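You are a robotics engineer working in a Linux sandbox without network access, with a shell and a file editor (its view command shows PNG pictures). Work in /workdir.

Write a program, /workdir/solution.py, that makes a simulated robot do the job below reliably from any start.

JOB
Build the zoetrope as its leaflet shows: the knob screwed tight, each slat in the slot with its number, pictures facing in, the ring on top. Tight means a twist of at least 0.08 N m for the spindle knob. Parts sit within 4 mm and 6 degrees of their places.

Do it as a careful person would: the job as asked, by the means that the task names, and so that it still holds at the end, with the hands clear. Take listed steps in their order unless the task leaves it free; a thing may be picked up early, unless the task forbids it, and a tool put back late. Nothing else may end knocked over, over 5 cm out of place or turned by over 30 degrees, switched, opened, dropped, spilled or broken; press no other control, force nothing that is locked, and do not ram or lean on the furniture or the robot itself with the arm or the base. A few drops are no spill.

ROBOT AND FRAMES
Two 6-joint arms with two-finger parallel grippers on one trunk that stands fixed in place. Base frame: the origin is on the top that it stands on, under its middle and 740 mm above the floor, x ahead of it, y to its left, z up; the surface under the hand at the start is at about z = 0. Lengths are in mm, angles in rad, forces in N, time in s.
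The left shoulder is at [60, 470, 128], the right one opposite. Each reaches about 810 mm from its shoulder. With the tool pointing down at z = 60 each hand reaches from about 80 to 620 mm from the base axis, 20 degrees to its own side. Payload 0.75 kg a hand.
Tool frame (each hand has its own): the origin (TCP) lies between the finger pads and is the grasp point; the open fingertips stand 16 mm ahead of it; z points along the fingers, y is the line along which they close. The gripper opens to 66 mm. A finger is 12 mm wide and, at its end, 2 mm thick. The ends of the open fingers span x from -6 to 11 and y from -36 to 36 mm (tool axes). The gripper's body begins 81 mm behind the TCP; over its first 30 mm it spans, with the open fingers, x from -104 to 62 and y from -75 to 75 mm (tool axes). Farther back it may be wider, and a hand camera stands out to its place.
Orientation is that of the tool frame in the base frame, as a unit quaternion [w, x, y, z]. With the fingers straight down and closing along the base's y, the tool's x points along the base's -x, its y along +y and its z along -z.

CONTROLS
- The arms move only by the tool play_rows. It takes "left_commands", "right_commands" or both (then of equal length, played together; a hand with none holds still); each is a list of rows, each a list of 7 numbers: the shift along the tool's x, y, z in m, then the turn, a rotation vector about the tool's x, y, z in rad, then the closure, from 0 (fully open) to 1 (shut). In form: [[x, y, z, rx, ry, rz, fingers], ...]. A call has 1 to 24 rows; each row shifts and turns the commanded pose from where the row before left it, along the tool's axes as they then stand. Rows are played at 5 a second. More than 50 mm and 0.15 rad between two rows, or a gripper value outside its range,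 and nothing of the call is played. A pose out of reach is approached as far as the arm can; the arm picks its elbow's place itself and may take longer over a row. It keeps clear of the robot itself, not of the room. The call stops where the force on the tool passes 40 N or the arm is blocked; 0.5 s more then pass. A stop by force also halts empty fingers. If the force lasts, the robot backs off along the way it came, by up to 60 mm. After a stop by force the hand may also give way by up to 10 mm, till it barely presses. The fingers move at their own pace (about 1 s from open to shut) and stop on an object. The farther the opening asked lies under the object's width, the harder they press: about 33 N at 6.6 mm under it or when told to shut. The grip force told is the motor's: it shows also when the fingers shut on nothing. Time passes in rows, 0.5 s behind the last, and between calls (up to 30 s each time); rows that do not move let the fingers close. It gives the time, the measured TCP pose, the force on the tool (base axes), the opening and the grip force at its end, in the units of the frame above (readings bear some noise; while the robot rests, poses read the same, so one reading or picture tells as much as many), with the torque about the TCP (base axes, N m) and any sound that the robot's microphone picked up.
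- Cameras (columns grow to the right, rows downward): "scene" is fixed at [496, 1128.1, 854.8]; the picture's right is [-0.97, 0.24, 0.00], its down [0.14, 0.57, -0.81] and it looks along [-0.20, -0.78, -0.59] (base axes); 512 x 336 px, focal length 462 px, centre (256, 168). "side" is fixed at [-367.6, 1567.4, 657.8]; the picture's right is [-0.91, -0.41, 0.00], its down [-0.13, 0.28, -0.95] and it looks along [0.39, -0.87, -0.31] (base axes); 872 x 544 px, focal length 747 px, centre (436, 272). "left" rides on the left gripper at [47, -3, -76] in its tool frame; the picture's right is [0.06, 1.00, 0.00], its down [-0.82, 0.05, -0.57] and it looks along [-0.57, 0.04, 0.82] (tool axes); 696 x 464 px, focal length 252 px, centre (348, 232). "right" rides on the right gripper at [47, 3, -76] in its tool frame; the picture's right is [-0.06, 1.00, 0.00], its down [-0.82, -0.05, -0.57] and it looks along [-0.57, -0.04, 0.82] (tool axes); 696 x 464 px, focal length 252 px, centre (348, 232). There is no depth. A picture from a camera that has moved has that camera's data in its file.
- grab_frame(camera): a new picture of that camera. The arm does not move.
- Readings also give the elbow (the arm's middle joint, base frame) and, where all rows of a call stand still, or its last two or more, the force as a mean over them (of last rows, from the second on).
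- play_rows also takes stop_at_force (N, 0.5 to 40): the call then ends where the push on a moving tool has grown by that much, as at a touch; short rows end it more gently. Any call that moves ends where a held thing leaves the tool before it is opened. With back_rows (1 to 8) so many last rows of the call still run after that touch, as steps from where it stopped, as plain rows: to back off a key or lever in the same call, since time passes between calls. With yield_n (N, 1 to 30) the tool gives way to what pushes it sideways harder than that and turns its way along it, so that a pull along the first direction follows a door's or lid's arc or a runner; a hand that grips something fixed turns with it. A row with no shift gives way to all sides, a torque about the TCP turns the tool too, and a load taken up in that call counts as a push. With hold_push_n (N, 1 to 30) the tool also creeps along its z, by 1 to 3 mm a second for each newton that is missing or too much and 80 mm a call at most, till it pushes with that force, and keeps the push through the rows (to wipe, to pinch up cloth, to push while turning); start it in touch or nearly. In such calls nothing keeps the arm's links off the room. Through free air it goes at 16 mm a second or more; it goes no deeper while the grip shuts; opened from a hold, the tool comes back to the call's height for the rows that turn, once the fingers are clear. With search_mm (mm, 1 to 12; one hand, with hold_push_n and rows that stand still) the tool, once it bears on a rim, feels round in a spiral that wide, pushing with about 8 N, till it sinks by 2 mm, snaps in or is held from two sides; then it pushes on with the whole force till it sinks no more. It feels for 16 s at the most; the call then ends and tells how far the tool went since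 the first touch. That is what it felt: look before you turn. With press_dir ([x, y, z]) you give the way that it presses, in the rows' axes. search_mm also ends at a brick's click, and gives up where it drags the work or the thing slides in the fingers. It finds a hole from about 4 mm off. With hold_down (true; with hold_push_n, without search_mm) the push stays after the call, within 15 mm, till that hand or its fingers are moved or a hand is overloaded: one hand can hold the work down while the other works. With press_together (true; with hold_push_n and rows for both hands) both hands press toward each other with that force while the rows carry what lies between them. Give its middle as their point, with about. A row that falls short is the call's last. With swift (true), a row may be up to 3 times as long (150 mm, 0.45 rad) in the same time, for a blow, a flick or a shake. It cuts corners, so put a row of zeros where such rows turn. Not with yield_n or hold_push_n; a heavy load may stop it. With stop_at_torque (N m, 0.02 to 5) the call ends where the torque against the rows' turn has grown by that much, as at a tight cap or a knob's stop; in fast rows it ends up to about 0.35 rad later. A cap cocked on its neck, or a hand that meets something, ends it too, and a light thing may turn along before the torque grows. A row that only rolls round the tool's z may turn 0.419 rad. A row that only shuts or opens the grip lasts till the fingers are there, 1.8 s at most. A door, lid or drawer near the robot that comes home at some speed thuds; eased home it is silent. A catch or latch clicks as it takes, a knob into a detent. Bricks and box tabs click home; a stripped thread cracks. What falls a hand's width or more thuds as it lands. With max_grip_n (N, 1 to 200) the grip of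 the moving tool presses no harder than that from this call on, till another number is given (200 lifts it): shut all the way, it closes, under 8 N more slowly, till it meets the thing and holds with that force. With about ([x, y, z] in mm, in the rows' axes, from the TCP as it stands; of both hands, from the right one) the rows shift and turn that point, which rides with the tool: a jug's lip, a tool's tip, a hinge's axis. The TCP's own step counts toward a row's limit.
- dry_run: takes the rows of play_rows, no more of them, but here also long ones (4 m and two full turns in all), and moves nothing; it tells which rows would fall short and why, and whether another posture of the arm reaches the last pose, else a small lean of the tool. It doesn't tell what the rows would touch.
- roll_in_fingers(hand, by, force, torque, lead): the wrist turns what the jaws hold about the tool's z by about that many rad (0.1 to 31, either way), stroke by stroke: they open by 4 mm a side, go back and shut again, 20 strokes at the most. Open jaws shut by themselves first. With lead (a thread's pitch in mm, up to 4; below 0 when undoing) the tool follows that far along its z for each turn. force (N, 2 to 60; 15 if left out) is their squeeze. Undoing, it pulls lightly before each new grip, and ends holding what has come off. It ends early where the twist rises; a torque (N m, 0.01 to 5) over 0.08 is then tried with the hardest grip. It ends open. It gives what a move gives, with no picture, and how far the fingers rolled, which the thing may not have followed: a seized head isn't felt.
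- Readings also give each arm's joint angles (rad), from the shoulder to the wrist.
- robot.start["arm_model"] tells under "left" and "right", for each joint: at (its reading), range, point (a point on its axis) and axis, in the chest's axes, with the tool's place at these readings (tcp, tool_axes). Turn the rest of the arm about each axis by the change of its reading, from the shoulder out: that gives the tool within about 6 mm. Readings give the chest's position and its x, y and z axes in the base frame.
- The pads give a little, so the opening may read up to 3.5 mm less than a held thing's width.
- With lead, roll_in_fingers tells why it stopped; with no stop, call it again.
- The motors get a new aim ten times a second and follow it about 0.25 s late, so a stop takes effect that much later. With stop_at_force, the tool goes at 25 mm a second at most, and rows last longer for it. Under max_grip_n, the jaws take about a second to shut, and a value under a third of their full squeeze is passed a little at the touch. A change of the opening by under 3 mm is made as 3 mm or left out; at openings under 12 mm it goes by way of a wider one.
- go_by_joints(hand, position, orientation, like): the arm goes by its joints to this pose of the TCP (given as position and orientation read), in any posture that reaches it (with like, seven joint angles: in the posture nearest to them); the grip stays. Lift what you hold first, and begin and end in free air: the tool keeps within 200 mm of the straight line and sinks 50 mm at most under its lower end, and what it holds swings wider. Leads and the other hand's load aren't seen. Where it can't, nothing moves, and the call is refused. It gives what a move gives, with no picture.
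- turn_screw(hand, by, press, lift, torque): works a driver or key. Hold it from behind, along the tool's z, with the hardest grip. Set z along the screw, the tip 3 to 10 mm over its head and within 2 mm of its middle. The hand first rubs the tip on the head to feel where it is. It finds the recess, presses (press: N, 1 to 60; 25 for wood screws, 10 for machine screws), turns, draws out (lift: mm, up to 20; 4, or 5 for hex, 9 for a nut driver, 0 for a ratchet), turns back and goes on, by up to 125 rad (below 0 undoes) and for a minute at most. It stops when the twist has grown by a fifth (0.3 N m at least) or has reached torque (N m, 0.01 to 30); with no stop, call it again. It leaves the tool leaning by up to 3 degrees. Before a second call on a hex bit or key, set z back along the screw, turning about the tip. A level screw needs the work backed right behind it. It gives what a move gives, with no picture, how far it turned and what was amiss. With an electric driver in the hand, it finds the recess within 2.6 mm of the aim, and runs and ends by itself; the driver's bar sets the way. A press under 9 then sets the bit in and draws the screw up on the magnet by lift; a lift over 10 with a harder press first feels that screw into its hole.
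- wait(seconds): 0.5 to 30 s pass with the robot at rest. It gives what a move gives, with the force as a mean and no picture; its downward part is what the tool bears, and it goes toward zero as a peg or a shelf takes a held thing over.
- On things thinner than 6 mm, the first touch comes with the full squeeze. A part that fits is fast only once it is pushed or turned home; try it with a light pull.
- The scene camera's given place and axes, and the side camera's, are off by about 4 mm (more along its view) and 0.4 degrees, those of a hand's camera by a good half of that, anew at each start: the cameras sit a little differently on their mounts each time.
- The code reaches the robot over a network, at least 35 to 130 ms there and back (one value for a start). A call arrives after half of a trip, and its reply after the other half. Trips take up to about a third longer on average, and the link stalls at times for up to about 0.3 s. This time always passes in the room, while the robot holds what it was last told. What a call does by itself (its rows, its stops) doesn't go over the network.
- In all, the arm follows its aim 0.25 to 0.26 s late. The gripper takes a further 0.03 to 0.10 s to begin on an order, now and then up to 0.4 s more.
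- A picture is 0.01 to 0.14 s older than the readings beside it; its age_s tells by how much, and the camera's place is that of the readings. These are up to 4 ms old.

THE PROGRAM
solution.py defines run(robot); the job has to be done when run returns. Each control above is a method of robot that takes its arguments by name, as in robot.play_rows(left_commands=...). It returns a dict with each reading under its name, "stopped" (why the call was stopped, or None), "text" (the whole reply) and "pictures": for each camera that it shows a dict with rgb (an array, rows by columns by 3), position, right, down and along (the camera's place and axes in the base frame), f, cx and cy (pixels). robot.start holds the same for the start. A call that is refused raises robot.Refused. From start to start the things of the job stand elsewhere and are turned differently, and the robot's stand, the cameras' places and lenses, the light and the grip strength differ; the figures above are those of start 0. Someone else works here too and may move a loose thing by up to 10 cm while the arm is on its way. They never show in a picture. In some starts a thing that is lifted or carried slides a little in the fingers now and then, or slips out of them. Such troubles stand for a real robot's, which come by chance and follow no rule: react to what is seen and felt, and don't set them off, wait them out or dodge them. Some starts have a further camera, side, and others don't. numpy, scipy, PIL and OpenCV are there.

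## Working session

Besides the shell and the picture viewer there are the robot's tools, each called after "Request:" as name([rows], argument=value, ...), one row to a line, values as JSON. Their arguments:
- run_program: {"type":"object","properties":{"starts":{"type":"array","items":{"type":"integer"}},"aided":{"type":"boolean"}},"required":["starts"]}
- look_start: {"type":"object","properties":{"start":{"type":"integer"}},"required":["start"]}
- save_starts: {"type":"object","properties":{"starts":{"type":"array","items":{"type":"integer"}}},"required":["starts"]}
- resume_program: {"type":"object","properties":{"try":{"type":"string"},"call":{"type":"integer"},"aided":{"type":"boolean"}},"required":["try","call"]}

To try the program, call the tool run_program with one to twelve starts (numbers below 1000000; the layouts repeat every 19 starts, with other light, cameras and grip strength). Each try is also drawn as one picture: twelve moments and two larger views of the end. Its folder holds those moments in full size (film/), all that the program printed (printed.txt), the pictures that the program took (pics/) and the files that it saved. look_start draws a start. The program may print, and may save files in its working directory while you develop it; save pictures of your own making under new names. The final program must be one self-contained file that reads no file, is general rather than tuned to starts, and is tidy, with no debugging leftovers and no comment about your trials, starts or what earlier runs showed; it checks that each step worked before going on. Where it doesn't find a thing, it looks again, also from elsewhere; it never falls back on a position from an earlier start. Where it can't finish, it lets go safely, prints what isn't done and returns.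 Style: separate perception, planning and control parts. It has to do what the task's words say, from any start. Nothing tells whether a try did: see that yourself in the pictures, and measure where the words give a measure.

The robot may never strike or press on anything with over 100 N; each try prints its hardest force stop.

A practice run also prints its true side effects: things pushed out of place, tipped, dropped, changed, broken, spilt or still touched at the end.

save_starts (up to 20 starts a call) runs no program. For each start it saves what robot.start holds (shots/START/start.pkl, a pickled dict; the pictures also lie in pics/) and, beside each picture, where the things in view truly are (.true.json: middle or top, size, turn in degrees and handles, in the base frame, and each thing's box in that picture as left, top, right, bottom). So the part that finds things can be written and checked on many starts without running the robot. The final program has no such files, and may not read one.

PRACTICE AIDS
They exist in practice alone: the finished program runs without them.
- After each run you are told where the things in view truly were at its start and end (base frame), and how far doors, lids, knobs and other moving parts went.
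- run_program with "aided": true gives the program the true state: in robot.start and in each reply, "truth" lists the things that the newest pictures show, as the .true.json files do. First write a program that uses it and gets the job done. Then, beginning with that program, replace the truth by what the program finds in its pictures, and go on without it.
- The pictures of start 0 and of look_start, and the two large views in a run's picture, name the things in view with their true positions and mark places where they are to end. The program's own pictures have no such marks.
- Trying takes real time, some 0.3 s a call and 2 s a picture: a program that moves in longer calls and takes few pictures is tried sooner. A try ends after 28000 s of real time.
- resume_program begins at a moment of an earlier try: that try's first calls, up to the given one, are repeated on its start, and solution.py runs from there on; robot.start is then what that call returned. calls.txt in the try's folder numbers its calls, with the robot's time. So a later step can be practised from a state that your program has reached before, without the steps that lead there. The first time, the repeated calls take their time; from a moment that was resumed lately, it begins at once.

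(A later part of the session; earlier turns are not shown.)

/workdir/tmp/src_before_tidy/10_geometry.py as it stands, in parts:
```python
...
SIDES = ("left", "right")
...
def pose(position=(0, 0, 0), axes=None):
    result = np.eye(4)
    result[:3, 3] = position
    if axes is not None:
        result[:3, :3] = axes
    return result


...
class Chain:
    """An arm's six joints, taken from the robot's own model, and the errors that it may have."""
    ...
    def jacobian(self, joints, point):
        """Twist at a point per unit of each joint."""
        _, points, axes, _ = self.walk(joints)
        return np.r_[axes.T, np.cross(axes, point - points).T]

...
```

```bash
cd /workdir && awk '/KEPT 4/{exit} {print}' runs/040_start143/out.txt | grep -v "roll \|candidates\|likeliest" | cut -c1-230
```

```text
   1     0  fit_fingers v -> fit(1.00,64) [ 0.7  0.2 -0.3]
   2     0  fit_fingers v -> fit(1.00,64) [ 0.6  1.1 -2.4]
   2     0  survey 
  15    18   sight v3 disc -> False fit(1.00,64) d[ 0.1  0.  -0.1  0.6  1.1 -2.4]
  15    18   dial v4 180.0
  15    18   sight v4 disc -> True fit(0.99,491) d[-2.3  1.7 -0.3  0.4 -0.1 -2.3] m0 est [258.9 292.   21.4] ^2.4>-170 true [271.0, 302.0, 22.0] ^0>101.0
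  15    18   sight v5 disc -> True fit(0.98,382) d[-0.4 -1.7 -0.   9.3 -3.8  7.6] m2 est [270.1 305.1  21.7] ^0.4>-169 true [271.0, 302.0, 22.0] ^0>101.0
  15    18   sight v6 disc -> False fit(0.00,0) d[0. 0. 0. 0. 0. 0.]
  15    18   sight v7 disc -> False fit(0.00,0) d[0. 0. 0. 0. 0. 0.]
  15    18   sight v8 disc -> False fit(0.00,0) d[0. 0. 0. 0. 0. 0.]
  15    18   sight v3 foot -> True fit(0.91,126) d[-0.2  0.2  0.2  1.1 -0.5  0. ] m1 est [359.9  37.4  47.5] ^0.0>-0 true [356.0, 34.0, 47.0] ^0>-95.0
  15    18   sight v4 foot -> True fit(0.91,148) d[-0.   0.2 -0.4 -1.9 -1.  -0.2] m1 est [360.8  37.3  47.5] ^0.0>0 true [356.0, 34.0, 47.0] ^0>-95.0
  15    18   sight v5 foot -> True fit(0.97,73) d[ 0.1 -0.1 -0.1 -0.2  0.3 -0.6] m0 est [360.9  37.4  47.5] ^0.0>-0 true [356.0, 34.0, 47.0] ^0>-95.0
  15    18   sight v6 foot -> False fit(0.00,0) d[0. 0. 0. 0. 0. 0.]
  15    18   sight v7 foot -> True fit(0.90,106) d[ 0.1 -0.1 -0.2 -0.6  1.4 -0.2] m1 est [361.5  38.2  47.5] ^0.0>-0 true [356.0, 34.0, 47.0] ^0>-95.0
  15    18   sight v8 foot -> True fit(0.94,120) d[-0.2  0.1  0.1  1.7 -0.4  1.5] m1 est [362.2  39.   47.5] ^0.0>-0 true [356.0, 34.0, 47.0] ^0>-95.0
  15    18   study L disc
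  17    23    sight v9 disc -> True fit(1.00,451) d[ 0.1  0.1 -0.1 -0.2  0.1  0.4] m1 est [271.3 306.4  22.2] ^0.2>-169 true [271.0, 302.0, 22.0] ^0>101.0
  19    26    sight v10 disc -> True fit(0.98,409) d[-0.   0.  -0.  -0.1 -0.3  0.5] m1 est [270.9 306.3  22.2] ^0.1>-169 true [271.0, 302.0, 22.0] ^0>101.0
  21    30    sight v11 disc -> True fit(1.00,433) d[ 0.  -0.  -0.   0.1  0.  -0.2] m1 est [270.8 306.5  22.1] ^0.1>-169 true [271.0, 302.0, 22.0] ^0>101.0
  21    30   study L foot
  23    32    sight v12 foot -> True fit(0.84,135) d[-0.   0.  -0.1 -0.7  0.4  0.5] m3 est [361.5  39.4  47.5] ^0.0>-0 true [356.0, 34.0, 47.0] ^0>-95.0
  25    35    sight v13 foot -> True fit(0.83,118) d[ 0.1  0.   0.  -0.9  0.5 -0.3] m6 est [361.2  39.2  47.5] ^0.0>-0 true [356.0, 34.0, 47.0] ^0>-95.0
  27    38    sight v14 foot -> True fit(0.90,134) d[-0.  -0.1  0.   0.4  0.3  0.2] m3 est [361.4  39.3  47.5] ^0.0>-0 true [356.0, 34.0, 47.0] ^0>-95.0
  40    55   sight v15 disc -> False fit(0.31,156) d[ 0.6  3.2 -1.5 -1.8  6.8 -8.1]
  40    55   sight v16 disc -> False fit(0.30,68) d[-0.1  1.   0.4  3.2  6.2 -5.4]
  40    55   sight v17 disc -> False fit(0.00,0) d[0. 0. 0. 0. 0. 0.]
  40    55   sight v18 disc -> False fit(0.00,0) d[0. 0. 0. 0. 0. 0.]
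  40    55   sight v19 disc -> False fit(0.42,27) d[-0.2 -0.4  0.5 -0.2 -1.4 -2. ]
  40    55   sight v20 disc -> False fit(0.00,0) d[0. 0. 0. 0. 0. 0.]
  40    55   sight v15 foot -> True fit(0.93,121) d[ -1.3   0.2  -2.    5.2 -23.9  -6.2] m2 est [359.   37.2  47.5] ^0.0>-0 true [356.0, 34.0, 47.0] ^0>-95.0
  40    55   sight v16 foot -> True fit(0.93,150) d[-0.2  0.1  0.1 -1.1 -0.4 -1.1] m1 est [359.9  38.   47.5] ^0.0>-0 true [356.0, 34.0, 47.0] ^0>-95.0
  40    55   sight v17 foot -> True fit(0.96,108) d[-0.3  0.   0.2 -2.3 -0.1 -3.7] m3 est [361.   39.1  47.5] ^0.0>-0 true [356.0, 34.0, 47.0] ^0>-95.0
  40    55   sight v18 foot -> False fit(0.00,0) d[0. 0. 0. 0. 0. 0.]
  40    55   sight v19 foot -> True fit(0.94,126) d[-0.1  0.   0.1 -0.7 -0.7 -0.4] m1 est [360.9  38.9  47.5] ^0.0>-0 true [356.0, 34.0, 47.0] ^0>-95.0
  40    55   sight v20 foot -> True fit(0.96,104) d[ 0.2 -0.  -0.2  2.   0.6  2.1] m3 est [360.8  38.8  47.5] ^0.0>-0 true [356.0, 34.0, 47.0] ^0>-95.0
  40    55   study R foot
  42    60    sight v21 foot -> True fit(0.90,145) d[ 0.1 -0.1 -0.  -1.  -0.4  0.8] m2 est [360.6  38.6  47.5] ^0.0>-0 true [356.0, 34.0, 47.0] ^0>-95.0
  44    62    sight v22 foot -> True fit(0.91,126) d[ 0.1  0.1  0.1 -0.6  0.2 -0.2] m1 est [360.6  38.7  47.5] ^0.0>-0 true [356.0, 34.0, 47.0] ^0>-95.0
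  46    64    sight v23 foot -> True fit(0.79,115) d[-0.   0.  -0.  -0.3 -0.4 -0.1] m2 est [360.5  38.5  47.5] ^0.0>-0 true [356.0, 34.0, 47.0] ^0>-95.0
  46    64   cloths_in  -> ([682.7 396.4   0. ],[ 510.2 -557.9    0. ])
  46    64  read_racks 
  56    88  read_racks  -> None [(1, [492.0, -224.0]), (2, [510.0, 374.0]), (3, [508.0, -385.0]), (4, [513.0, 212.0]), (5, [509.0, 482.0]), (6, [486.0, -170.0]), (7, [511.0, 320.0]), (8, [502.0, -331.0]), (9, [509.0, 428.0]), (10,
  56    88  find ring
  58    90   recognise ring [ 255.5 -180.     9. ] -> v28 est [ 254.9 -183.4   18.5] ^0.5>0 
  58    90  find bearing
  61    95   recognise bearing [270. 153.   0.] -> v29 est [270.1 152.3   6.1] ^0.4>0 true [268.0, 149.0, 6.0] ^0>-151.0
  61    95  find spacer
  63    96   recognise spacer [316.5 187.5   9. ] -> v30 est [316.1 187.4  15. ] ^0.3>0 true [314.0, 183.0, 15.0] ^0>-47.0
  63    96  find knob
  66   101   recognise knob [ 459.  -286.5    9. ] -> v31 est [ 458.  -288.1   16.8] ^0.7>-0 
  66   101  KEPT bearing
  66   101  slip_on bearing
  66   101   bring_foot_near 
  66   101    way_to_better_site  -> ([235.   0.   0.])
  66   101    way_to_better_site  -> ([235.   0.   0.])
  66   101    choose_grip foot -> (L,[ 1.7 -3.  70. ]^180.0>120,29.74) tool [362.2  35.5  70. ]^0.0>-60
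  70   109    sight v32 foot -> True fit(0.83,120) d[-0.   0.1 -0.   0.   0.2 -0.1] m2 est [360.4  38.6  47.5] ^0.0>-0 true [356.0, 34.0, 47.0] ^0>-95.0
  70   109    refit v32 foot -> True fit(0.83,120) d[-0.   0.1 -0.   0.   0.2 -0.1] est [360.4  38.6  47.5] ^0.0>-0 true [356.0, 34.0, 47.0] ^0>-95.0
  74   114    close_on L -> True gap 7.6 off [ 0.   0.1  0.3 -0.  -0.5 -0.1]
  74   114    way_to_better_site  -> ([235.   0.   0.])
  86   132    study L foot
  89   135     sight v33 foot -> True fit(0.79,127) d[-0.  -0.   0.   0.1 -0.5  0.3] m1 est [226.   -3.2  47.5] ^0.0>-0 true [222.0, -6.0, 47.0] ^0>-88.0
  91   137     sight v34 foot -> True fit(0.82,114) d[-0.1 -0.1  0.   0.  -0.1  0.2] m2 est [225.8  -3.1  47.5] ^0.0>-0 true [222.0, -6.0, 47.0] ^0>-88.0
  91   137   pick bearing
  91   137    choose_grip bearing -> (L,[ 0.9 -3.4 17.5]^180.0>105,48.00) tool [270.9 149.   17.7]^0.4>-75
  94   141    refit v35 bearing -> True fit(0.93,70) d[-0.2  0.1 -0.  -0.2  0.1 -0.5] est [269.8 152.5   5.6] ^0.5>0 true [268.0, 149.0, 6.0] ^0>-151.0
 100   147    close_on L -> True gap 23.2 off [ 0.2  0.   0.2 -1.3 -0.5  0.6]
 104   152   check_load L -> v36 fit(0.82,51) d[ 1.3  0.4  0.   0.2 -0.8 -1.1] slid [ 0.   1.4 -0.  -0.8 -0.   1.1]est [227.1  -4.  112. ] ^1.4>-0 true [223.0, -6.0, 112.0] ^0>-142.0
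 104   152   confirm_base L v36
 104   152    sight v36 foot -> True fit(0.90,103) d[-0.   0.  -0.   0.  -0.1 -0.1] m1 est [225.9  -3.1  47.5] ^0.0>-0 true [222.0, -6.0, 47.0] ^0>-88.0
 109   157   lower 16.1 went 9.9 [ 0.  -0.4 91.2] gap 23.2
 110   158   lower 10.0 went 4.6 [-0.1 -0.5 86.6] gap 23.2
 114   165  check_seat bearing
 115   165   sight v37 foot -> True fit(0.97,118) d[-0.  -0.   0.  -0.1 -0.1  0.2] m2 est [225.8  -3.1  47.5] ^0.0>-0 true [222.0, -6.0, 47.0] ^0>-88.0
 115   165   fit_at_seat v37 bearing -> fit(0.77,37) fit(0.77,37) d[-0.1 -0.1  0.  -0.   0.1  1.1] est [225.8  -3.   43.1] ^0.1>0 true [222.0, -6.0, 42.0] ^0>-141.0
 115   165  KEPT disc
 115   165  slip_on disc
 115   165   bring_foot_near 
 115   165    way_to_better_site  -> ()
 115   165   pick disc
 115   165    choose_grip disc -> (L,[-0.9  3.4 28. ]^180.0>-75,45.70) tool [272.8 303.4  37.1]^0.1>-64
 118   170    sight v38 disc -> True fit(0.97,323) d[ 0.   0.   0.  -0.1  0.   0.1] m1 est [271.4 306.5  22.1] ^0.1>-169 true [271.0, 302.0, 22.0] ^0>101.0
 118   170    refit v38 disc -> True fit(0.97,323) d[ 0.   0.   0.  -0.1  0.   0.1] est [271.4 306.5  22.1] ^0.1>-169 true [271.0, 302.0, 22.0] ^0>101.0
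 122   174    close_on L -> True gap 21.6 off [-0.2 -0.2  0.3  0.3 -1.8 -0.2]
 126   180   check_load L -> v39 fit(0.68,160) d[-0.1 -0.1 -0.1  0.7 -0.8 -0.3] slid [-0.  -0.1  0.1 -1.1 -0.1  0.2]est [225.9  -3.7 112.5] ^0.8>-150 true [222.0, -6.0, 112.0] ^1>113.0
 126   180   confirm_base L None
 128   187    sight v40 foot -> True fit(0.99,105) d[ 0.3 -0.  -0.3 -0.5  3.3  1.3] m4 est [223.3  -2.6  47.5] ^0.0>-0 true [222.0, -6.0, 47.0] ^0>-88.0
 131   190   lower 16.0 went 7.0 [-0.1  0.9 94.1] gap 21.6
 134   192   check_load L -> v41 fit(0.66,151) d[-0.1 -0.1 -1.1  0.7 -0.8 -0.2] slid [-0.  -0.1  1.1 -1.1 -0.   0.2]est [222.8  -2.4 121.2] ^0.1>-151 true [222.0, -6.0, 120.0] ^0>113.0
 134   192   confirm_base L None
 136   193    sight v42 foot -> True fit(0.98,117) d[ 0.1 -0.  -0.  -0.1  0.3 -0.1] m1 est [223.2  -2.5  47.5] ^0.0>-0 true [222.0, -6.0, 47.0] ^0>-88.0
 146   201   settle failed 10 [ 0.  -0.3  0.2  0.1  1.1  0.3]
 147   202   lower 16.3 went 7.3 [-0.4  0.6 94. ] gap 21.6
 150   204   check_load L -> v43 fit(0.69,162) d[-0.  -0.1 -2.   0.8 -0.8 -0.2] slid [-0.  -0.1  2.  -1.1 -0.   0.2]est [223.1  -3.9 121.7] ^0.5>-151 true [222.0, -7.0, 121.0] ^0>114.0
 150   204   confirm_base L None
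 152   205    sight v44 foot -> True fit(0.99,119) d[ 0.1 -0.  -0.   0.3 -0.  -0.1] m2 est [223.5  -2.6  47.5] ^0.0>-0 true [222.0, -6.0, 47.0] ^0>-88.0
 162   213   settle failed 10 [-0.2 -0.5 -0.3  0.3 -1.  -0.8]
 163   214   lower 15.2 went 14.4 [-0.  -0.4 85.9] gap 21.6
 167   221  study L disc
 171   230   sight v45 disc -> True fit(1.00,423) d[-0.2 -0.1 -4.9  0.4 -0.1  0.6] m3 est [223.6  -2.5  61.3] ^0.2>-155 true [222.0, -6.0, 61.0] ^0>115.0
 173   232   sight v46 disc -> True fit(1.00,369) d[ 0.   0.   0.  -0.2  0.   0.1] m0 est [223.5  -2.5  61.4] ^0.1>-155 true [222.0, -6.0, 61.0] ^0>115.0
 173   232  study R disc
 176   239   sight v47 disc -> True fit(0.99,500) d[ 0.2  0.1  0.2  0.8 -0.6  0.9] m6 est [224.2  -2.6  61.5] ^0.0>-155 true [222.0, -6.0, 61.0] ^0>115.0
 178   241   sight v48 disc -> True fit(1.00,396) d[ 0.1  0.  -0.   0.3  0.4  0.1] m1 est [224.1  -2.5  61.5] ^0.0>-155 true [222.0, -6.0, 61.0] ^0>115.0
 180   244   sight v49 disc -> True fit(1.00,360) d[-0.   0.2 -0.1 -0.6 -0.3  0.2] m3 est [224.1  -2.6  61.5] ^0.0>-155 true [222.0, -6.0, 61.0] ^0>115.0
 180   244  KEPT spacer
 180   244  slip_on spacer
 180   244   pick spacer
 180   244    choose_grip spacer -> (L,[ 2.5 -2.5 17.5]^180.0>135,41.00) tool [318.6 185.   26.5]^0.3>-45
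 184   252    refit v50 spacer -> True fit(1.00,76) d[-0.1 -0.1  0.  -1.5  0.1 -0.1] est [314.6 187.5  14.9] ^0.4>0 true [314.0, 183.0, 15.0] ^0>-47.0
 192   260    close_on L -> True gap 17.8 off [ 0.   0.  -0.  -0.1 -0.5 -0.5]
 196   266   check_load L -> v51 fit(0.83,49) d[-0.   0.   0.   0.2 -0.6 -0.4] slid [ 0.   0.   0.  -0.6  0.   0.4]est [225.   -3.4 112.7] ^0.2>-30 true [223.0, -6.0, 113.0] ^1>-77.0
 196   266   confirm_base L v51
 196   266    sight v51 disc -> True fit(1.00,256) d[-0.  -0.1 -0.   0.  -0.2 -0.1] m1 est [224.   -2.6  61.5] ^0.0>-155 true [222.0, -6.0, 61.0] ^0>115.0
 198   268   lower 14.7 went 11.1 [-0.4  0.4 88.7] gap 17.8
 202   273  check_seat spacer
 203   273   sight v52 disc -> True fit(1.00,302) d[ 0.  -0.1 -0.1  0.1  0.1  0.4] m4 est [224.1  -2.5  61.6] ^0.1>-155 true [222.0, -6.0, 61.0] ^0>115.0
 203   273   fit_at_seat v52 spacer -> fit(1.00,63) fit(1.00,63) d[-0.2 -0.1 -0.   0.1 -0.3  0.5] est [224.2  -2.8  80.5] ^0.2>0 true [222.0, -6.0, 80.0] ^0>-76.0
 203   273  KEPT knob
 203   273  start_knob 
 203   273   pick knob
 203   273    choose_grip knob -> (R,[ 0.   0.  17.5]^180.0>-180,38.20) tool [ 458.1 -288.    26.3]^0.7>-0
 207   281    refit v53 knob -> True fit(0.87,54) d[ 0.1  0.6 -0.  -2.2  0.1 -0.2] est [ 455.9 -288.    16.6] ^1.3>-0 
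 212   286    close_on R -> True gap 25.1 off [ 0.5 -0.3 -0.4  1.3 -1.1 -0.1]
 217   298   check_load R -> v54 fit(0.92,44) d[ 0.5 -0.6 -0.  -2.1 -1.5  0.7] slid [ 0.   0.7  0.  -2.6 -0.1 -0.6]est [221.3  -3.1 116.9] ^0.6>-143 
 217   298   confirm_base R v54
 217   298    sight v54 disc -> True fit(1.00,260) d[-0.1  0.   0.1  0.2 -0.  -0.2] m1 est [224.1  -2.6  61.6] ^0.1>-155 true [222.0, -6.0, 61.0] ^0>115.0
 224   304   lower 11.7 went 5.1 [-0.2 -0.1 94.7] gap 25.1
 227   310   lower -6.0 went 0.1 [-0.8  0.7 92.7] gap 25.1
 228   311   lower 4.0 went -0.1 [-1.   0.7 92.8] gap 25.1
 230   313  tighten_knob 
 232   316   sight v55 disc -> True fit(1.00,271) d[-0.   0.  -0.  -0.6  0.4  0. ] m0 est [223.5  -2.2  61.6] ^0.1>-155 true [222.0, -6.0, 61.0] ^0>114.0
 241   332   sight v56 disc -> True fit(1.00,275) d[-0.   0.  -0.1 -0.1  0.2  0.1] m0 est [223.5  -2.   61.7] ^0.1>-155 true [222.0, -6.0, 61.0] ^0>114.0
 248   345   sight v57 disc -> True fit(1.00,272) d[ 0.   0.   0.   0.1 -0.   0. ] m0 est [223.6  -2.   61.7] ^0.1>-155 true [222.0, -6.0, 61.0] ^0>114.0
 259   362   sight v58 disc -> True fit(1.00,269) d[-0.   0.   0.  -0.1  0.  -0.1] m0 est [223.5  -2.   61.7] ^0.1>-155 true [222.0, -6.0, 61.0] ^0>114.0
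 269   377   sight v59 disc -> True fit(1.00,273) d[-0.  -0.   0.   0.1 -0.1  0.1] m0 est [223.6  -2.1  61.7] ^0.1>-155 true [222.0, -6.0, 61.0] ^0>114.0
 275   389   sight v60 disc -> True fit(1.00,273) d[-0.  -0.  -0.   0.1  0.1 -0. ] m0 est [223.6  -2.   61.7] ^0.1>-155 true [222.0, -6.0, 61.0] ^0>114.0
 282   403   sight v61 disc -> True fit(1.00,280) d[ 0.1  0.  -0.5 -0.  -0.6 -0.2] m2 est [223.6  -2.6  61.6] ^0.1>-156 true [222.0, -6.0, 61.0] ^0>114.0
 285   408   STOPPED stopped in row 12 (right hand): the torque grew by the amount asked; the commanded pose is now the measured one
 295   417  check_seat knob
 296   417   sight v62 disc -> True fit(1.00,336) d[-0.   0.3 -0.2  0.1 -0.5  0.3] m2 est [223.8  -3.2  61.7] ^0.2>-156 true [222.0, -6.0, 61.0] ^0>114.0
 296   417   fit_at_seat v62 knob -> fit(0.82,49) fit(0.82,49) d[ 1.1 -0.5 -0.  -0.5 -2.3  5.2] est [223.2  -5.6  99.2] ^1.2>-0 
 299   421   sight v63 disc -> True fit(1.00,328) d[ 0.1 -0.1  0.1  0.1  0.5  0.2] m2 est [223.8  -2.9  61.8] ^0.1>-156 true [222.0, -6.0, 61.0] ^0>114.0
 299   421   fit_at_seat v63 knob -> fit(0.82,60) fit(0.82,60) d[-0.4  0.6 -0.  -0.3  0.1  1. ] est [223.6  -2.8  95. ] ^0.7>-0 
 299   421  KEPT 1
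 299   421  insert_slat 1
 299   421   bring_slot_round 1
 299   421   pick 1
 299   421    choose_grip 1 -> (R,[ 0.  -3.5 84. ]^180.0>90,25.00) tool [ 491.7 -227.3   94.2]^0.2>-84
 303   430    refit v64 1 -> True fit(0.89,47) d[-0.3  0.5 -0.9 -1.4  0.6 -0.3] est [ 490.4 -223.    52.4] ^0.4>6 true [486.0, -227.0, 52.0] ^0>-84.0
 310   437    close_on R -> True gap 1.9 off [ 0.3  0.3  0.2 -0.9  0.3  0.4]
 315   450   check_load R -> v65 fit(0.89,47) d[-0.3  0.5 -0.9 -1.4  0.6 -0.3] slid [-0.1  0.   0.1 -0.1  0.2  0.4]est [134.8   6.4 117.8] ^0.3>174 true [133.0, 4.0, 117.0] ^1>84.0
 315   450   confirm_base R v65
 315   450    sight v65 disc -> True fit(1.00,366) d[ 0.  -0.  -0.  -0.2  0.2  0.1] m2 est [223.7  -3.   61.8] ^0.1>-156 true [222.0, -6.0, 61.0] ^0>114.0
 319   454   lower 14.2 went 14.4 [-68.    6.   55.9] gap 1.9
 320   455   lower 8.4 went 4.6 [-68.    7.   51.3] gap 1.9
 322   459   swing_round R 0.62 -> None
 323   460   lower 4.0 went 0.4 [-59.7 -31.8  51.3] gap 1.9
 326   464  check_seat 1
 327   464   sight v66 disc -> True fit(1.00,316) d[ 0.   0.  -1.2  0.3 -0.2  0. ] m0 est [224.   -3.1  61.8] ^0.1>-122 true [222.0, -6.0, 61.0] ^0>148.0
 327   464   fit_at_seat v66 1 -> fit(0.97,61) fit(0.97,61) d[-0.1  0.  -0.1  0.1 -0.5  0.5] est [164.  -35.6  96.4] ^0.2>-152 true [162.0, -37.0, 95.0] ^0>118.0
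 327   464  KEPT 2
 327   464  insert_slat 2
 327   464   bring_slot_round 2
 327   464   pick 2
 327   464    choose_grip 2 -> (L,[-0.   3.5 84. ]^180.0>-90,25.00) tool [510.4 377.8  93.4]^0.1>91
 331   475    refit v67 2 -> True fit(0.92,49) d[ 0.2  0.1  0.5 -0.6 -1.2 -0.4] est [509.8 372.9  51.5] ^0.2>1 true [511.0, 366.0, 52.0] ^0>-90.0
 338   482    close_on L -> True gap 1.9 off [-0.   0.  -0.   0.  -0.3 -0.7]
 343   496   check_load L -> v68 fit(0.92,49) d[ 0.2  0.1  0.5 -0.6 -1.2 -0.4] slid [-0.2  0.1 -0.4  0.4  0.1  1.5]est [136.5   2.1 113.9] ^0.6>179 true [135.0, -1.0, 114.0] ^1>88.0
 343   496   confirm_base L v68
 343   496    sight v68 disc -> True fit(0.98,331) d[-0.  -0.1 -0.  -0.4  0.  -0.1] m1 est [223.8  -3.   61.8] ^0.1>-122 true [222.0, -6.0, 61.0] ^0>148.0
 348   501   lower 14.9 went 8.8 [-67.8   3.3  62. ] gap 1.9
 351   504   check_load L -> v69 fit(0.98,331) d[-0.  -0.1 -0.  -0.4  0.  -0.1] slid [-0.2  0.1 -0.5  0.4  0.1  1.5]est [132.1   1.  118.2] ^0.2>178 true [131.0, -2.0, 118.0] ^0>87.0
 351   504   confirm_base L v69
 351   504    sight v69 disc -> True fit(0.98,343) d[-0.  -0.1 -1.3 -0.2 -0.1 -0.1] m0 est [223.6  -3.   61.7] ^0.1>-123 true [222.0, -6.0, 61.0] ^0>146.0
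 355   508   lower 13.1 went 12.1 [-68.5   5.1  56.8] gap 1.9
 356   509   lower 9.6 went 6.2 [-68.5   5.4  50.6] gap 1.9
 358   513   swing_round L 0.58 -> None
 359   513   lower 4.0 went 1.4 [-60.5 -33.1  51.5] gap 1.9
 362   517  check_seat 2
 363   517   sight v70 disc -> True fit(1.00,298) d[ 0.   0.1 -0.7 -0.1  0.5 -0.1] m0 est [223.6  -2.6  61.7] ^0.0>-91 true [222.0, -6.0, 61.0] ^0>179.0
 363   517   fit_at_seat v70 2 -> fit(1.00,53) fit(1.00,53) d[ 0.3 -1.5 -0.7 -0.  -0.4 -0.4] est [162.8 -36.1  95.3] ^1.5>-152 true [161.0, -39.0, 95.0] ^2>119.0
 363   517  KEPT 3
 363   517  insert_slat 3
 363   517   bring_slot_round 3
 363   517   pick 3
 363   517    choose_grip 3 -> (R,[ 0.  -3.5 84. ]^180.0>90,25.00) tool [ 508.2 -388.4   94.5]^0.2>-84
 367   528    refit v71 3 -> True fit(0.98,52) d[-0.3  0.4 -0.7 -0.8 -0.  -0.2] est [ 507.4 -384.7   52.8] ^0.3>6 true [502.0, -389.0, 52.0] ^0>-84.0
 372   533    close_on R -> True gap 1.9 off [-0.  -0.5 -0.3  0.5  0.8 -1.1]
 377   547   check_load R -> v72 fit(0.98,52) d[-0.3  0.4 -0.7 -0.8 -0.  -0.2] slid [-0.1  0.   0.   0.5  0.2  0.2]est [136.7  -1.5 115.6] ^0.3>179 true [136.0, -4.0, 114.0] ^1>88.0
 377   547   confirm_base R v72
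 377   547    sight v72 disc -> True fit(0.95,270) d[ 0.1  0.1  0.1  0.   0.4 -0.1] m2 est [223.6  -2.4  61.7] ^0.1>-91 true [222.0, -6.0, 61.0] ^0>179.0
 385   555   lower 12.9 went 11.0 [-68.7   0.5  57.8] gap 1.9
 386   556   lower 10.5 went 5.7 [-68.9  -1.   52.1] gap 1.9
 388   559   swing_round R 0.54 -> None
 389   560   lower 4.0 went 0.5 [-58.4 -36.8  51.9] gap 1.9
 392   564  check_seat 3
 393   564   sight v73 disc -> True fit(0.97,237) d[ 0.2 -0.1  2.1  0.3 -0.6  0.1] m1 est [223.8  -3.   61.7] ^0.1>-58 true [222.0, -6.0, 61.0] ^0>-148.0
 393   564   fit_at_seat v73 3 -> fit(0.92,49) fit(0.92,49) d[-0.9 -0.1 -0.3 -0.  -0.2 -1.8] est [166.  -38.9  93.8] ^0.7>-148 true [164.0, -42.0, 95.0] ^0>122.0
```

```bash
cd /workdir && awk '($1>=394 && $1<=409) || ($1>=426 && $1<=440) || ($1>=514 && $1<=530)' runs/040_start143/moves.txt | cut -c1-230
```

```text
394 l 2 [296.2 333.6 258.1] F [ 2.4 -1.3  1.5] M [-0.07, 0.13, -0.01] gap 24.8 sum [0. 0. 0.] [0. 0. 0.] j [0.482, -0.29, 0.0, 1.778, 0.056, 1.642, -0.035] 
395 r 17 [ 295.5 -347.5  259. ] F [6.3 4.2 4.7] M [0.03, -0.04, -0.05] gap 16.7 sum [ 284.3 -192.2  -61.1] [-3.  -0.4 92.8] j [0.476, -0.291, 0.0, 1.775, 0.005, 1.679, 0.003] 
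396 l 22 [512.7 207.8 137.2] F [-9.8  5.7 -0.9] M [-0.04, 0.0, -0.02] gap 24.8 sum [-126.1 -164.   126.7] [  -0.3    0.  -121. ] j [0.504, 0.616, 0.0, 0.96, 0.054, 1.56, 2.094] 
398 l 3 [508.9 206.9  98.4] F [14.6 -8.7  1.2] M [0.16, 0.12, 0.0] gap 24.8 sum [-1.4  5.  25.7] [1.9 1.  0.7] j [0.51, 0.604, 0.0, 1.112, 0.052, 1.407, 2.089] 
399 l 1 [509.6 206.3 106. ] F [14.  -8.  -0.1] M [0.11, 0.17, -0.03] gap 24.8 sum [ 0.7 -2.5 -7.9] [ 0.9  0.7 -0.1] j [0.51, 0.585, 0.0, 1.119, 0.052, 1.396, 2.089] 
400 l 3 [508.  207.2  98.6] F [ 0.9 -0.4  3.4] M [0.1, 0.21, -0.02] gap 24.8 sum [-2.7  2.7 23.6] [-2.4 -1.3 -0.3] j [0.511, 0.593, 0.0, 1.129, 0.052, 1.391, 2.089] 
401 l 2 [506.4 208.1  94.8] F [-2.7  1.2  1.7] M [-0.07, -0.09, 0.0] gap 24.8 sum [-1.1  1.5  4. ] [-0.4 -0.3 -0. ] j [0.511, 0.597, 0.0, 1.138, 0.052, 1.389, 2.089] 
402 l 1 [504.8 209.1  92.4] F [ 2.5 -1.4  2.6] M [0.04, 0.16, -0.01] gap 24.8 sum [-0.8  1.4 -0. ] [-0.1 -0.  -0.1] j [0.511, 0.597, 0.0, 1.145, 0.052, 1.389, 2.091] 
403 l 1 [504.8 209.1  92.2] F [0.  0.  1.1] M [0.03, -0.17, -0.02] gap 24.8 sum [-0.   0.1 -0.9] [0.1 0.  0. ] j [0.511, 0.597, 0.0, 1.145, 0.052, 1.389, 2.091] 
404 l 2 [504.7 209.5  92.2] F [ 2.9 -0.5  1.2] M [0.0, -0.09, -0.04] gap 1.9 sum [0. 0. 0.] [0. 0. 0.] j [0.51, 0.597, 0.0, 1.145, 0.052, 1.389, 2.089] 
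405 l 8 [502.6 209.3 145.6] F [ 3.2 -1.  -3.7] M [-0.07, -0.17, 0.06] gap 1.9 sum [  2.8   1.5 -70.1] [0.8 0.5 0.5] j [0.511, 0.583, 0.0, 0.991, 0.052, 1.574, 2.096] 
406 l 24 [152.4 151.5 291.2] F [-0.7  5.8 -4.2] M [0.15, 0.15, 0.03] gap 1.9 sum [ 269.9  120.2 -118.4] [ -1.7  -0.1 144.5] j [1.267, -0.08, 0.0, 1.454, 0.035, 1.758, 0.337] 
407 l 7 [114.5 -13.1 164. ] F [-1.3 11.  -3.3] M [0.18, 0.15, 0.02] gap 1.9 sum [-132.9  -96.   132.4] [ 0.1  0.3 35.1] j [1.447, 0.445, 0.0, 1.157, 0.031, 1.522, -0.103] 
408 l 2 [128.3 -14.8 160.2] F [-1.4  5.6  0.6] M [0.22, -0.04, -0.01] gap 1.9 sum [-1.1 16.2  4. ] [ 1.1 -0.1 -0.5] j [1.414, 0.456, 0.0, 1.152, 0.044, 1.513, -0.134] 
426 l 2 [161.4 -41.1 184.1] F [-3.6 14.4 -4.7] M [-0.19, -0.09, 0.04] gap 24.8 sum [0. 0. 0.] [0. 0. 0.] j [1.353, 0.646, 0.0, 0.752, 0.059, 1.756, 0.278] 
427 l 24 [516.3 425.2 133.3] F [13.2 -0.6  0. ] M [0.07, 0.15, -0.02] gap 24.8 sum [-394.9  456.9    3.3] [   2.6   -4.5 -140.5] j [0.07, 0.375, 0.0, 1.374, 0.066, 1.405, 1.428] 
428 l 3 [509.9 476.1 127.1] F [12.2  0.5  0.7] M [-0.02, 0.2, -0.02] gap 24.8 sum [-51.8  12.9   2.3] [  0.4  -0.2 -12.8] j [-0.042, 0.351, 0.0, 1.431, 0.065, 1.372, 1.536] 
430 l 2 [504.9 476.9 102.3] F [12.4  0.6 -0.3] M [-0.09, 0.19, -0.02] gap 24.8 sum [-0.1  3.6 24.5] [ 2.2 -0.7  0.5] j [-0.04, 0.333, 0.0, 1.545, 0.058, 1.243, 1.532] 
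431 l 1 [506.5 477.  104.1] F [ 6.3  0.6 -2. ] M [-0.06, 0.12, 0.01] gap 24.8 sum [-1.5 -3.4 -3.8] [ 1.1 -0.1 -0.1] j [-0.04, 0.328, 0.0, 1.546, 0.058, 1.234, 1.532] 
432 l 3 [506.3 476.8  97.6] F [-4.6 -0.4  0.9] M [0.02, -0.04, 0.05] gap 24.8 sum [-0.1  2.9 20.7] [-2.8  0.3 -0. ] j [-0.04, 0.342, 0.0, 1.546, 0.058, 1.232, 1.532] 
433 l 1 [506.3 476.9  95.7] F [-2.  -0.9  1.2] M [-0.03, -0.03, 0.06] gap 24.8 sum [0.1 0.  2.5] [-0.3 -0.   0. ] j [-0.04, 0.347, 0.0, 1.546, 0.058, 1.232, 1.532] 
434 l 1 [506.3 476.9  95.5] F [-3.1  0.2  2. ] M [0.02, -0.05, 0.02] gap 24.8 sum [-0.1 -0.1  0. ] [-0. -0. -0.] j [-0.04, 0.347, 0.0, 1.546, 0.058, 1.232, 1.532] 
435 l 1 [506.2 476.9  95.3] F [-2.7 -0.3  1.6] M [-0.03, 0.12, 0.01] gap 24.8 sum [ 0.1 -0.3 -2.9] [ 0.4 -0.   0. ] j [-0.04, 0.347, 0.0, 1.546, 0.058, 1.234, 1.532] 
436 l 2 [506.2 476.9  95.2] F [-2.3 -0.5  1.9] M [-0.05, 0.08, -0.04] gap 1.9 sum [0. 0. 0.] [0. 0. 0.] j [-0.04, 0.347, 0.0, 1.546, 0.058, 1.234, 1.529] 
437 l 8 [506.5 477.  154.7] F [ 2.6 -0.7 -5.1] M [-0.09, -0.23, 0.03] gap 1.9 sum [  3.8  -3.  -70.6] [1.3 0.  0.5] j [-0.04, 0.304, 0.0, 1.41, 0.056, 1.414, 1.538] 
438 l 24 [233.7  81.4 172.5] F [-3.7  8.5 -2.9] M [-0.2, -0.01, -0.01] gap 1.9 sum [ 236.2 -173.1    6.7] [ -3.3   3.1 145.5] j [1.136, 0.234, 0.0, 1.45, 0.03, 1.459, 0.178] 
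439 l 7 [112.1   1.5 160.9] F [-1.9 10.8 -3.1] M [-0.17, -0.07, 0.03] gap 1.9 sum [ -37.  -142.3   15.3] [ 0.1  0.9 38.3] j [1.449, 0.408, 0.0, 1.227, 0.024, 1.515, -0.178] 
440 l 2 [127.9  -1.3 160.8] F [-1.6 10.6 -3.1] M [0.15, -0.07, 0.0] gap 1.9 sum [-3.4 17.4 -1.4] [ 1.2 -1.1 -0.7] j [1.408, 0.417, 0.0, 1.211, 0.045, 1.51, -0.215] 
514 l 2 [295.6 333.8 258.6] F [-0.7  0.  -3. ] M [-0.13, -0.06, 0.02] gap 24.6 sum [0. 0. 0.] [0. 0. 0.] j [0.483, -0.295, 0.0, 1.778, 0.054, 1.642, -0.026] 
515 r 17 [ 293.5 -346.2  258.6] F [6.  4.2 2.4] M [0.09, -0.23, -0.01] gap 16.7 sum [ 287.5 -195.4  -58.7] [-2.3 -0.5 91.7] j [0.482, -0.295, 0.0, 1.78, 0.009, 1.679, 0.007] 
516 l 21 [511.7 315.9 137.5] F [-9.8  2.6 -1.5] M [0.07, 0.2, -0.06] gap 24.6 sum [-173.7  -93.1  123.2] [  -0.3   -0.3 -119.9] j [0.307, 0.431, 0.0, 1.271, 0.054, 1.438, 1.873] 
518 l 3 [519.8 316.2 112.5] F [ 6.2  1.  15.8] M [0.14, 0.34, -0.11] gap 24.6 sum [ 3.9  0.7 36.9] [-0.2 -0.2  0.3] j [0.304, 0.449, 0.0, 1.325, 0.049, 1.333, 1.874] 
519 l 1 [518.8 320.2 111. ] F [-1.6  5.  14.4] M [0.02, 0.06, -0.08] gap 24.6 sum [3.3 5.  6. ] [-1.1 -0.2  0.3] j [0.298, 0.45, 0.0, 1.328, 0.044, 1.34, 1.873] 
520 l 1 [517.9 320.4 110.9] F [-2.5  6.4 17.5] M [0.03, 0.04, -0.1] gap 24.3 sum [3.7 2.9 3. ] [-0.8  0.1  0.3] j [0.298, 0.45, 0.0, 1.328, 0.044, 1.344, 1.876] 
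521 l 1 [518.2 320.1 110.8] F [-5.5  9.4 16.7] M [0.25, -0.02, -0.15] gap 24.6 sum [4.7 0.1 1. ] [-0.2  0.2  0.3] j [0.298, 0.456, 0.0, 1.319, 0.044, 1.353, 1.876] 
522 l 1 [518.3 318.2 111.6] F [ 7.1  5.2 21.6] M [0.48, 0.38, -0.15] gap 24.3 sum [ 3.8  2.8 -1.3] [0.5 0.4 0.6] j [0.302, 0.454, 0.0, 1.321, 0.045, 1.347, 1.876] 
523 l 1 [518.6 316.6 111.9] F [ 3.8  7.2 26.5] M [0.5, 0.51, -0.16] gap 24.3 sum [2.6 2.  7.6] [-0.9 -0.1  0.3] j [0.304, 0.45, 0.0, 1.325, 0.047, 1.339, 1.873] 
524 l 1 [518.2 316.2 111.8] F [ 8.6  6.3 32.5] M [0.37, 0.56, -0.13] gap 24.3 sum [1.9 2.5 3.4] [-0.7 -0.1  0.1] j [0.305, 0.45, 0.0, 1.325, 0.047, 1.339, 1.873] 
525 l 1 [517.7 316.  111.6] F [ 1.3  8.9 29.1] M [0.42, 0.12, -0.2] gap 24.3 sum [1.9 1.9 3.4] [-0.5 -0.   0.1] j [0.305, 0.45, 0.0, 1.326, 0.047, 1.34, 1.873] 
526 l 1 [517.  316.2 111.7] F [-5.3 12.  32.3] M [0.49, 0.18, -0.19] gap 24.3 sum [1.8 1.5 3.3] [-0.5 -0.   0.1] j [0.305, 0.45, 0.0, 1.326, 0.049, 1.346, 1.873] 
527 l 4 [517.8 319.7 111.7] F [-1.3  1.4  1.6] M [-0.05, -0.11, 0.01] gap 24.6 sum [-4.5 -2.2 13.2] [-1.5 -0.8 -0.2] j [0.298, 0.45, 0.0, 1.325, 0.047, 1.347, 1.869] 
528 l 1 [517.7 319.7 111.9] F [-2.5  2.3 -0.5] M [-0.01, -0.16, -0.01] gap 24.6 sum [0. 0. 0.] [0. 0. 0.] j [0.298, 0.45, 0.0, 1.325, 0.047, 1.349, 1.869] 
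529 l 2 [517.6 319.5 111.9] F [-2.7  1.5 -0.5] M [0.03, -0.17, 0.0] gap 24.6 sum [0. 0. 0.] [0. 0. 0.] j [0.298, 0.45, 0.0, 1.325, 0.047, 1.349, 1.869] 
530 l 7 [516.1 317.1 156.8] F [ 2.2 -1.9 -4.8] M [-0.09, -0.2, 0.02] gap 24.6 sum [  3.   -1.3 -55.7] [1.2 0.4 0.4] j [0.304, 0.426, 0.0, 1.213, 0.045, 1.485, 1.876] 
```

```bash
cd /workdir && cat dev/load.py | head -30; cat dev/off.py; cat > dev/fric.py <<'E'
import sys, re, glob, pickle, numpy as np
exec(''.join(open(f).read() for f in sorted(glob.glob('/workdir/src/*.py'))))
np.set_printoptions(precision=2, suppress=True, linewidth=200)
def nums(s): return np.array([float(x) for x in re.findall(r'-?\d+\.?\d*(?:e-?\d+)?', s)])
def load(d):
    START = pickle.load(open(d + '/k_end.pkl', 'rb'))[1]
    chest = pose(START["chest position"], np.array(START["chest axes"]).T)
    ch = {s[0]: Chain(START['arm_model'][s], chest) for s in SIDES}
    R = {'l': [], 'r': []}
    for l in open(d + '/moves.txt'):
        m = re.match(r'(\d+) (\w) (\d+) (\[.*?\]) F (\[.*?\]) M (\[.*?\]) gap (\S+) sum (\[.*?\]) (\[.*?\]) j (\[.*?\])', l)
        n, s, rows, p, F, M, gap, _, _, j = m.groups(); q = nums(j)[Chain.USED]
        J = ch[s].jacobian(q, nums(p)); tau = J[:3].T @ nums(M) + J[3:].T @ nums(F) / 1000
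        R[s].append((int(n), int(rows), q, tau, float(gap), nums(p)))
    return R
if __name__ == '__main__':
  for d in sorted(sum((glob.glob(f'/workdir/runs/{r}_start*') for r in sys.argv[1:]), [])):
    try: R = load(d)
    except Exception as e: print(d, e); continue
    out = []
    for s in 'lr':
        q = np.array([r[2] for r in R[s]]); t = np.array([r[3] for r in R[s]]); dq = np.diff(q, axis=0); t = t[1:]; rows = np.array([r[1] for r in R[s]])[1:]
        f = []
        for j in range(6):
            up, dn = (dq[:, j] > 0.03) & (rows < 12), (dq[:, j] < -0.03) & (rows < 12)
            f.append((np.median(t[dn, j]) - np.median(t[up, j])) / 2 if up.any() and dn.any() else np.nan)
        out.append(np.array(f))
    print(d[-12:], *out, 'settle failed', open(d + '/out.txt').read().count('settle failed'))
E
python dev/fric.py 034 035 037 038 040
```

```text
import os, glob, pickle
os.environ['OMP_NUM_THREADS']='1'; os.environ['OPENBLAS_NUM_THREADS']='1'
for _f in sorted(glob.glob('/workdir/src/*.py')): exec(compile(open(_f).read(), _f, 'exec'))
np.set_printoptions(precision=2, suppress=True, linewidth=220)
def overlay(v, items, box=None, k=2, gamma=1):
    im = cv2.resize((255*(v.rgb/255)**gamma).astype(np.uint8), None, fx=k, fy=k, interpolation=cv2.INTER_CUBIC)
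    for P, col in zip(items, [(0,255,255),(255,0,255),(0,0,255),(0,255,0)]*9):
        for p in v.project(P):
            if np.all(np.abs(p) < 5000): cv2.circle(im, (int((p[0] + .5) * k), int((p[1] + .5) * k)), 1, col, -1)
    if box is not None:
        x0,y0,x1,y1=[int(b) for b in box]; im=cv2.copyMakeBorder(im,400*k,400*k,400*k,400*k,cv2.BORDER_CONSTANT)[(y0+400)*k:(y1+400)*k, (x0+400)*k:(x1+400)*k]
    return im
def around(v,p,r): u=np.clip(v.project(p),-100,800).astype(int); return (u[0]-r,u[1]-r,u[0]+r,u[1]+r)
def sheet(ims, cols, out='/workdir/tmp/m.png', scale=1):
    h=max(i.shape[0] for i in ims); w=max(i.shape[1] for i in ims); M=np.zeros((h*((len(ims)+cols-1)//cols),w*cols,3),np.uint8)
    for j,i in enumerate(ims): M[j//cols*h:j//cols*h+i.shape[0],j%cols*w:j%cols*w+i.shape[1]]=i
    if scale!=1: M=cv2.resize(M,None,fx=scale,fy=scale,interpolation=cv2.INTER_AREA)
    cv2.imwrite(out,M[...,::-1])
def pts(shape,T,v): return placed(shape(carry(inverse(T),v.eye)),T).points
def load_log(run): return pickle.load(open(f'/workdir/runs/{run}/log.pkl','rb'))
class Replay:
    def __init__(s,L): s.start=L[0][2]
    def grab_frame(s,**k): return s.next
def views_of(run):
    L=load_log(run); st=L[0][2]; C=Calibration({s:Chain(st['arm_model'][s],pose(st['chest position'])) for s in SIDES}); R=Replay(L); A={s:Arm(R,s,C) for s in SIDES}; V=[]; tr=st.get('truth')
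    for i,(n,k,r,tag) in enumerate(L):
        if 'left_position' in r:
            for a in A.values(): a.take(r)
        if n=='grab_frame' and k['camera'] in SIDES:
            R.next=r; v=A[k['camera']].look(); v.truth=r.get('truth'); v.call=i; v.tag=tag; V.append(v)
exec(open('/workdir/dev/shot.py').read())
class Dummy: Refused = KeyError
def offline(path):
    K, START, st = pickle.load(open('/workdir/runs/' + path + '.pkl', 'rb')); R = Dummy(); R.start = START
    job = Job(R); job.calibration.__dict__.update(K['cal']); job.scene.__dict__.update(K['scene']); job.scene.landmarks = job.calibration.landmarks; job.lookout.__dict__.update(K['look'])
    for a, d in zip(job.arms, K['arms']): a.__dict__.update(d)
    return job
def put(arm, tool):
    arm.joints = arm.joints_for(tool); arm.read = arm.chain.forward(arm.joints)
034_start101 [ 0.01  0.12  2.16 -0.05 -0.42  0.  ] [ 0.09 -0.24  1.5   0.05 -0.1   0.01] settle failed 1
034_start105 [ 0.2  -0.07  2.7   0.09 -0.12  0.01] [ 0.1  -0.31  1.95 -0.05 -0.06  0.01] settle failed 2
034_start108 [ 0.01 -0.2   2.3  -0.04  0.    0.01] [-0.02 -0.5   2.51  0.11 -0.94  0.  ] settle failed 1
034_start110 [ 0.18  0.34  2.86  0.01 -0.55  0.01] [ 0.02  0.02  2.    0.06 -0.71  0.02] settle failed 2
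/034_start47 [ 0.05 -0.07  2.64  0.08 -0.16 -0.01] [ 0.12 -0.52  2.76  0.04 -0.39 -0.  ] settle failed 0
/034_start66 [ 0.12 -0.1   2.54  0.02 -0.09  0.01] [-0.   -0.48  2.55  0.05 -0.27  0.01] settle failed 1
/034_start91 [ 0.04 -0.34  2.79 -0.05 -0.15 -0.  ] [ 0.02 -0.39  2.55  0.12 -0.45 -0.02] settle failed 0
/034_start95 [-0.05 -0.07  2.08  0.02 -0.66 -0.04] [ 0.02 -0.26  2.26  0.03 -0.62 -0.03] settle failed 0
/034_start96 [ 0.13 -0.06  2.21  0.   -0.67  0.01] [ 0.07  0.03  1.66 -0.04 -0.23 -0.01] settle failed 0
/034_start97 [ 0.15  0.36  2.53 -0.01 -0.11  0.01] [ 0.14 -0.16  1.72  0.03 -0.34  0.01] settle failed 0
/034_start98 [ 0.    0.16  2.72 -0.06 -0.76  0.  ] [ 0.07 -0.26  1.75  0.11  0.16  0.02] settle failed 0
/034_start99 [ 0.   -0.15  2.38  0.09 -0.84  0.01] [ 0.09 -0.32  1.93  0.03 -0.45  0.  ] settle failed 2
035_start100 [ 0.04 -0.21  2.36 -0.03 -0.69  0.01] [ 0.09 -0.45  2.68  0.03 -0.07  0.  ] settle failed 0
035_start102 [ 0.08  0.1   2.77 -0.04 -0.76  0.01] [ 0.11 -0.31  2.06  0.1  -0.23  0.01] settle failed 1
035_start103 [ 0.04 -0.05  2.58  0.07 -0.72  0.01] [ 0.02 -0.15  1.92  0.19  0.06  0.02] settle failed 0
035_start106 [ 0.08  0.26  2.6   0.07 -0.91 -0.  ] [ 0.05  0.12  1.67 -0.01  0.04 -0.01] settle failed 1
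035_start107 [ 0.05 -0.25  2.63  0.11 -0.64  0.02] [ 0.11 -0.48  2.62  0.01 -0.42 -0.  ] settle failed 0
035_start109 [ 0.08 -0.14  1.61  0.01 -0.53 -0.  ] [ 0.06 -0.3   2.42  0.12  0.08 -0.03] settle failed 0
035_start111 [-0.03 -0.51  2.77 -0.04 -0.68  0.01] [ 0.12 -0.32  2.24 -0.02 -0.19  0.01] settle failed 0
035_start112 [ 0.15 -0.16  2.15 -0.03 -0.15  0.01] [ 0.17 -0.26  2.14  0.02 -0.36 -0.01] settle failed 2
035_start113 [ 0.06 -0.08  1.83  0.01  0.03  0.02] [ 0.12 -0.5   2.65  0.02 -0.52 -0.04] settle failed 0
/035_start91 [ 0.09  0.27  2.64  0.02 -0.22  0.  ] [ 0.07 -0.55  2.34  0.12 -0.62  0.01] settle failed 2
/035_start95 [ 0.    0.21  2.32  0.02 -0.69 -0.01] [ 0.06 -0.06  1.73  0.11  0.29  0.  ] settle failed 1
/035_start96 [ 0.06  0.53  1.88 -0.08 -0.12  0.  ] [ 0.01 -0.25  1.78  0.03 -0.41 -0.  ] settle failed 0
037_start109 [ 0.    0.13  2.34 -0.09 -0.4   0.01] [ 0.15 -0.2   1.61  0.12 -0.07  0.01] settle failed 0
037_start113 [ 0.29  0.42  1.71 -0.1   0.02 -0.04] [ 0.11 -0.61  2.7  -0.05 -0.41 -0.01] settle failed 0
037_start114 [-0.02 -0.21  2.09  0.   -0.51  0.01] [ 0.04 -0.28  1.9  -0.05 -0.04  0.01] settle failed 1
037_start116 [ 0.08 -0.19  2.49  0.06 -0.7   0.01] [0.15 0.23 1.35 0.05 0.02 0.03] settle failed 0
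037_start117 [ 0.1   0.19  2.91  0.   -0.68  0.02] [ 0.06 -0.17  1.69  0.2   0.17  0.02] settle failed 2
037_start121 [ 0.05  0.25  2.57  0.01 -0.72  0.01] [ 0.12 -0.19  2.03 -0.   -0.16  0.04] settle failed 0
037_start122 [ 0.    0.39  2.32 -0.1  -0.54  0.01] [ 0.06 -0.38  1.7   0.29  0.05 -0.  ] settle failed 1
037_start123 [ 0.05 -0.29  2.73  0.   -0.4   0.  ] [ 0.04 -0.53  2.74  0.06 -0.22  0.01] settle failed 1
037_start124 [ 0.09  0.66  2.44  0.02 -0.74  0.01] [ 0.1  -0.23  1.95 -0.07 -0.01  0.02] settle failed 0
037_start125 [ 0.1   0.38  2.4   0.05 -1.01  0.  ] [ 0.06  0.03  1.22 -0.01  0.15 -0.  ] settle failed 1
037_start129 [ 0.05  0.69  2.51  0.05 -0.5  -0.  ] [-0.03 -0.48  2.32  0.08 -0.45  0.02] settle failed 0
037_start131 [ 0.12  0.08  2.36 -0.05 -0.58 -0.  ] [ 0.04 -0.2   1.92 -0.06 -0.38  0.01] settle failed 2
038_start113 [ 0.08  0.34  1.87 -0.01 -0.1  -0.  ] [-0.02 -0.16  2.13  0.04 -0.92  0.03] settle failed 0
038_start115 [ 0.06 -0.11  2.14  0.05 -0.57 -0.  ] [ 0.04 -0.16  1.63 -0.01 -0.19  0.01] settle failed 3
038_start118 [ 0.14  0.12  2.4   0.05 -0.57  0.02] [ 0.03  0.06  1.79  0.07 -0.49 -0.01] settle failed 1
038_start119 [ 0.13 -0.04  2.15 -0.04 -0.57  0.02] [ 0.16 -0.44  2.64  0.12 -0.18  0.  ] settle failed 3
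038_start120 [ 0.06 -0.03  2.25 -0.   -0.28  0.01] [ 0.07 -0.16  1.96  0.08 -0.46  0.01] settle failed 2
038_start126 [ 0.14 -0.09  2.51  0.03 -0.61  0.01] [ 0.04 -0.51  2.5   0.11 -0.26  0.01] settle failed 1
038_start127 [-0.02 -0.09  2.3  -0.07 -0.63  0.01] [ 0.13 -0.37  2.43 -0.   -0.51 -0.01] settle failed 1
038_start128 [ 0.05 -0.02  2.47  0.   -0.54 -0.  ] [-0.01 -0.46  1.76  0.05 -0.22  0.01] settle failed 2
038_start130 [ 0.06 -0.26  2.85  0.1  -0.83  0.01] [-0.02 -0.46  2.47  0.04 -0.42  0.02] settle failed 1
038_start132 [ 0.12  0.41  1.7  -0.01  0.01 -0.01] [-0.02  0.1   2.09  0.   -0.98  0.01] settle failed 0
038_start134 [ 0.12  0.01  2.58 -0.01 -0.47  0.01] [ 0.11 -0.28  1.81  0.1  -0.34  0.01] settle failed 2
038_start137 [ 0.02  0.13  2.53  0.02 -0.72  0.01] [ 0.08 -0.36  1.99 -0.01 -0.46  0.  ] settle failed 0
040_start143 [ 0.12 -0.08  1.85  0.06 -0.08  0.  ] [-0.04 -0.15  2.07 -0.06 -0.17  0.02] settle failed 4
040_start144 [ 0.08 -0.06  2.51 -0.07 -1.02 -0.  ] [ 0.07 -0.15  1.6  -0.08 -0.02 -0.  ] settle failed 0
```

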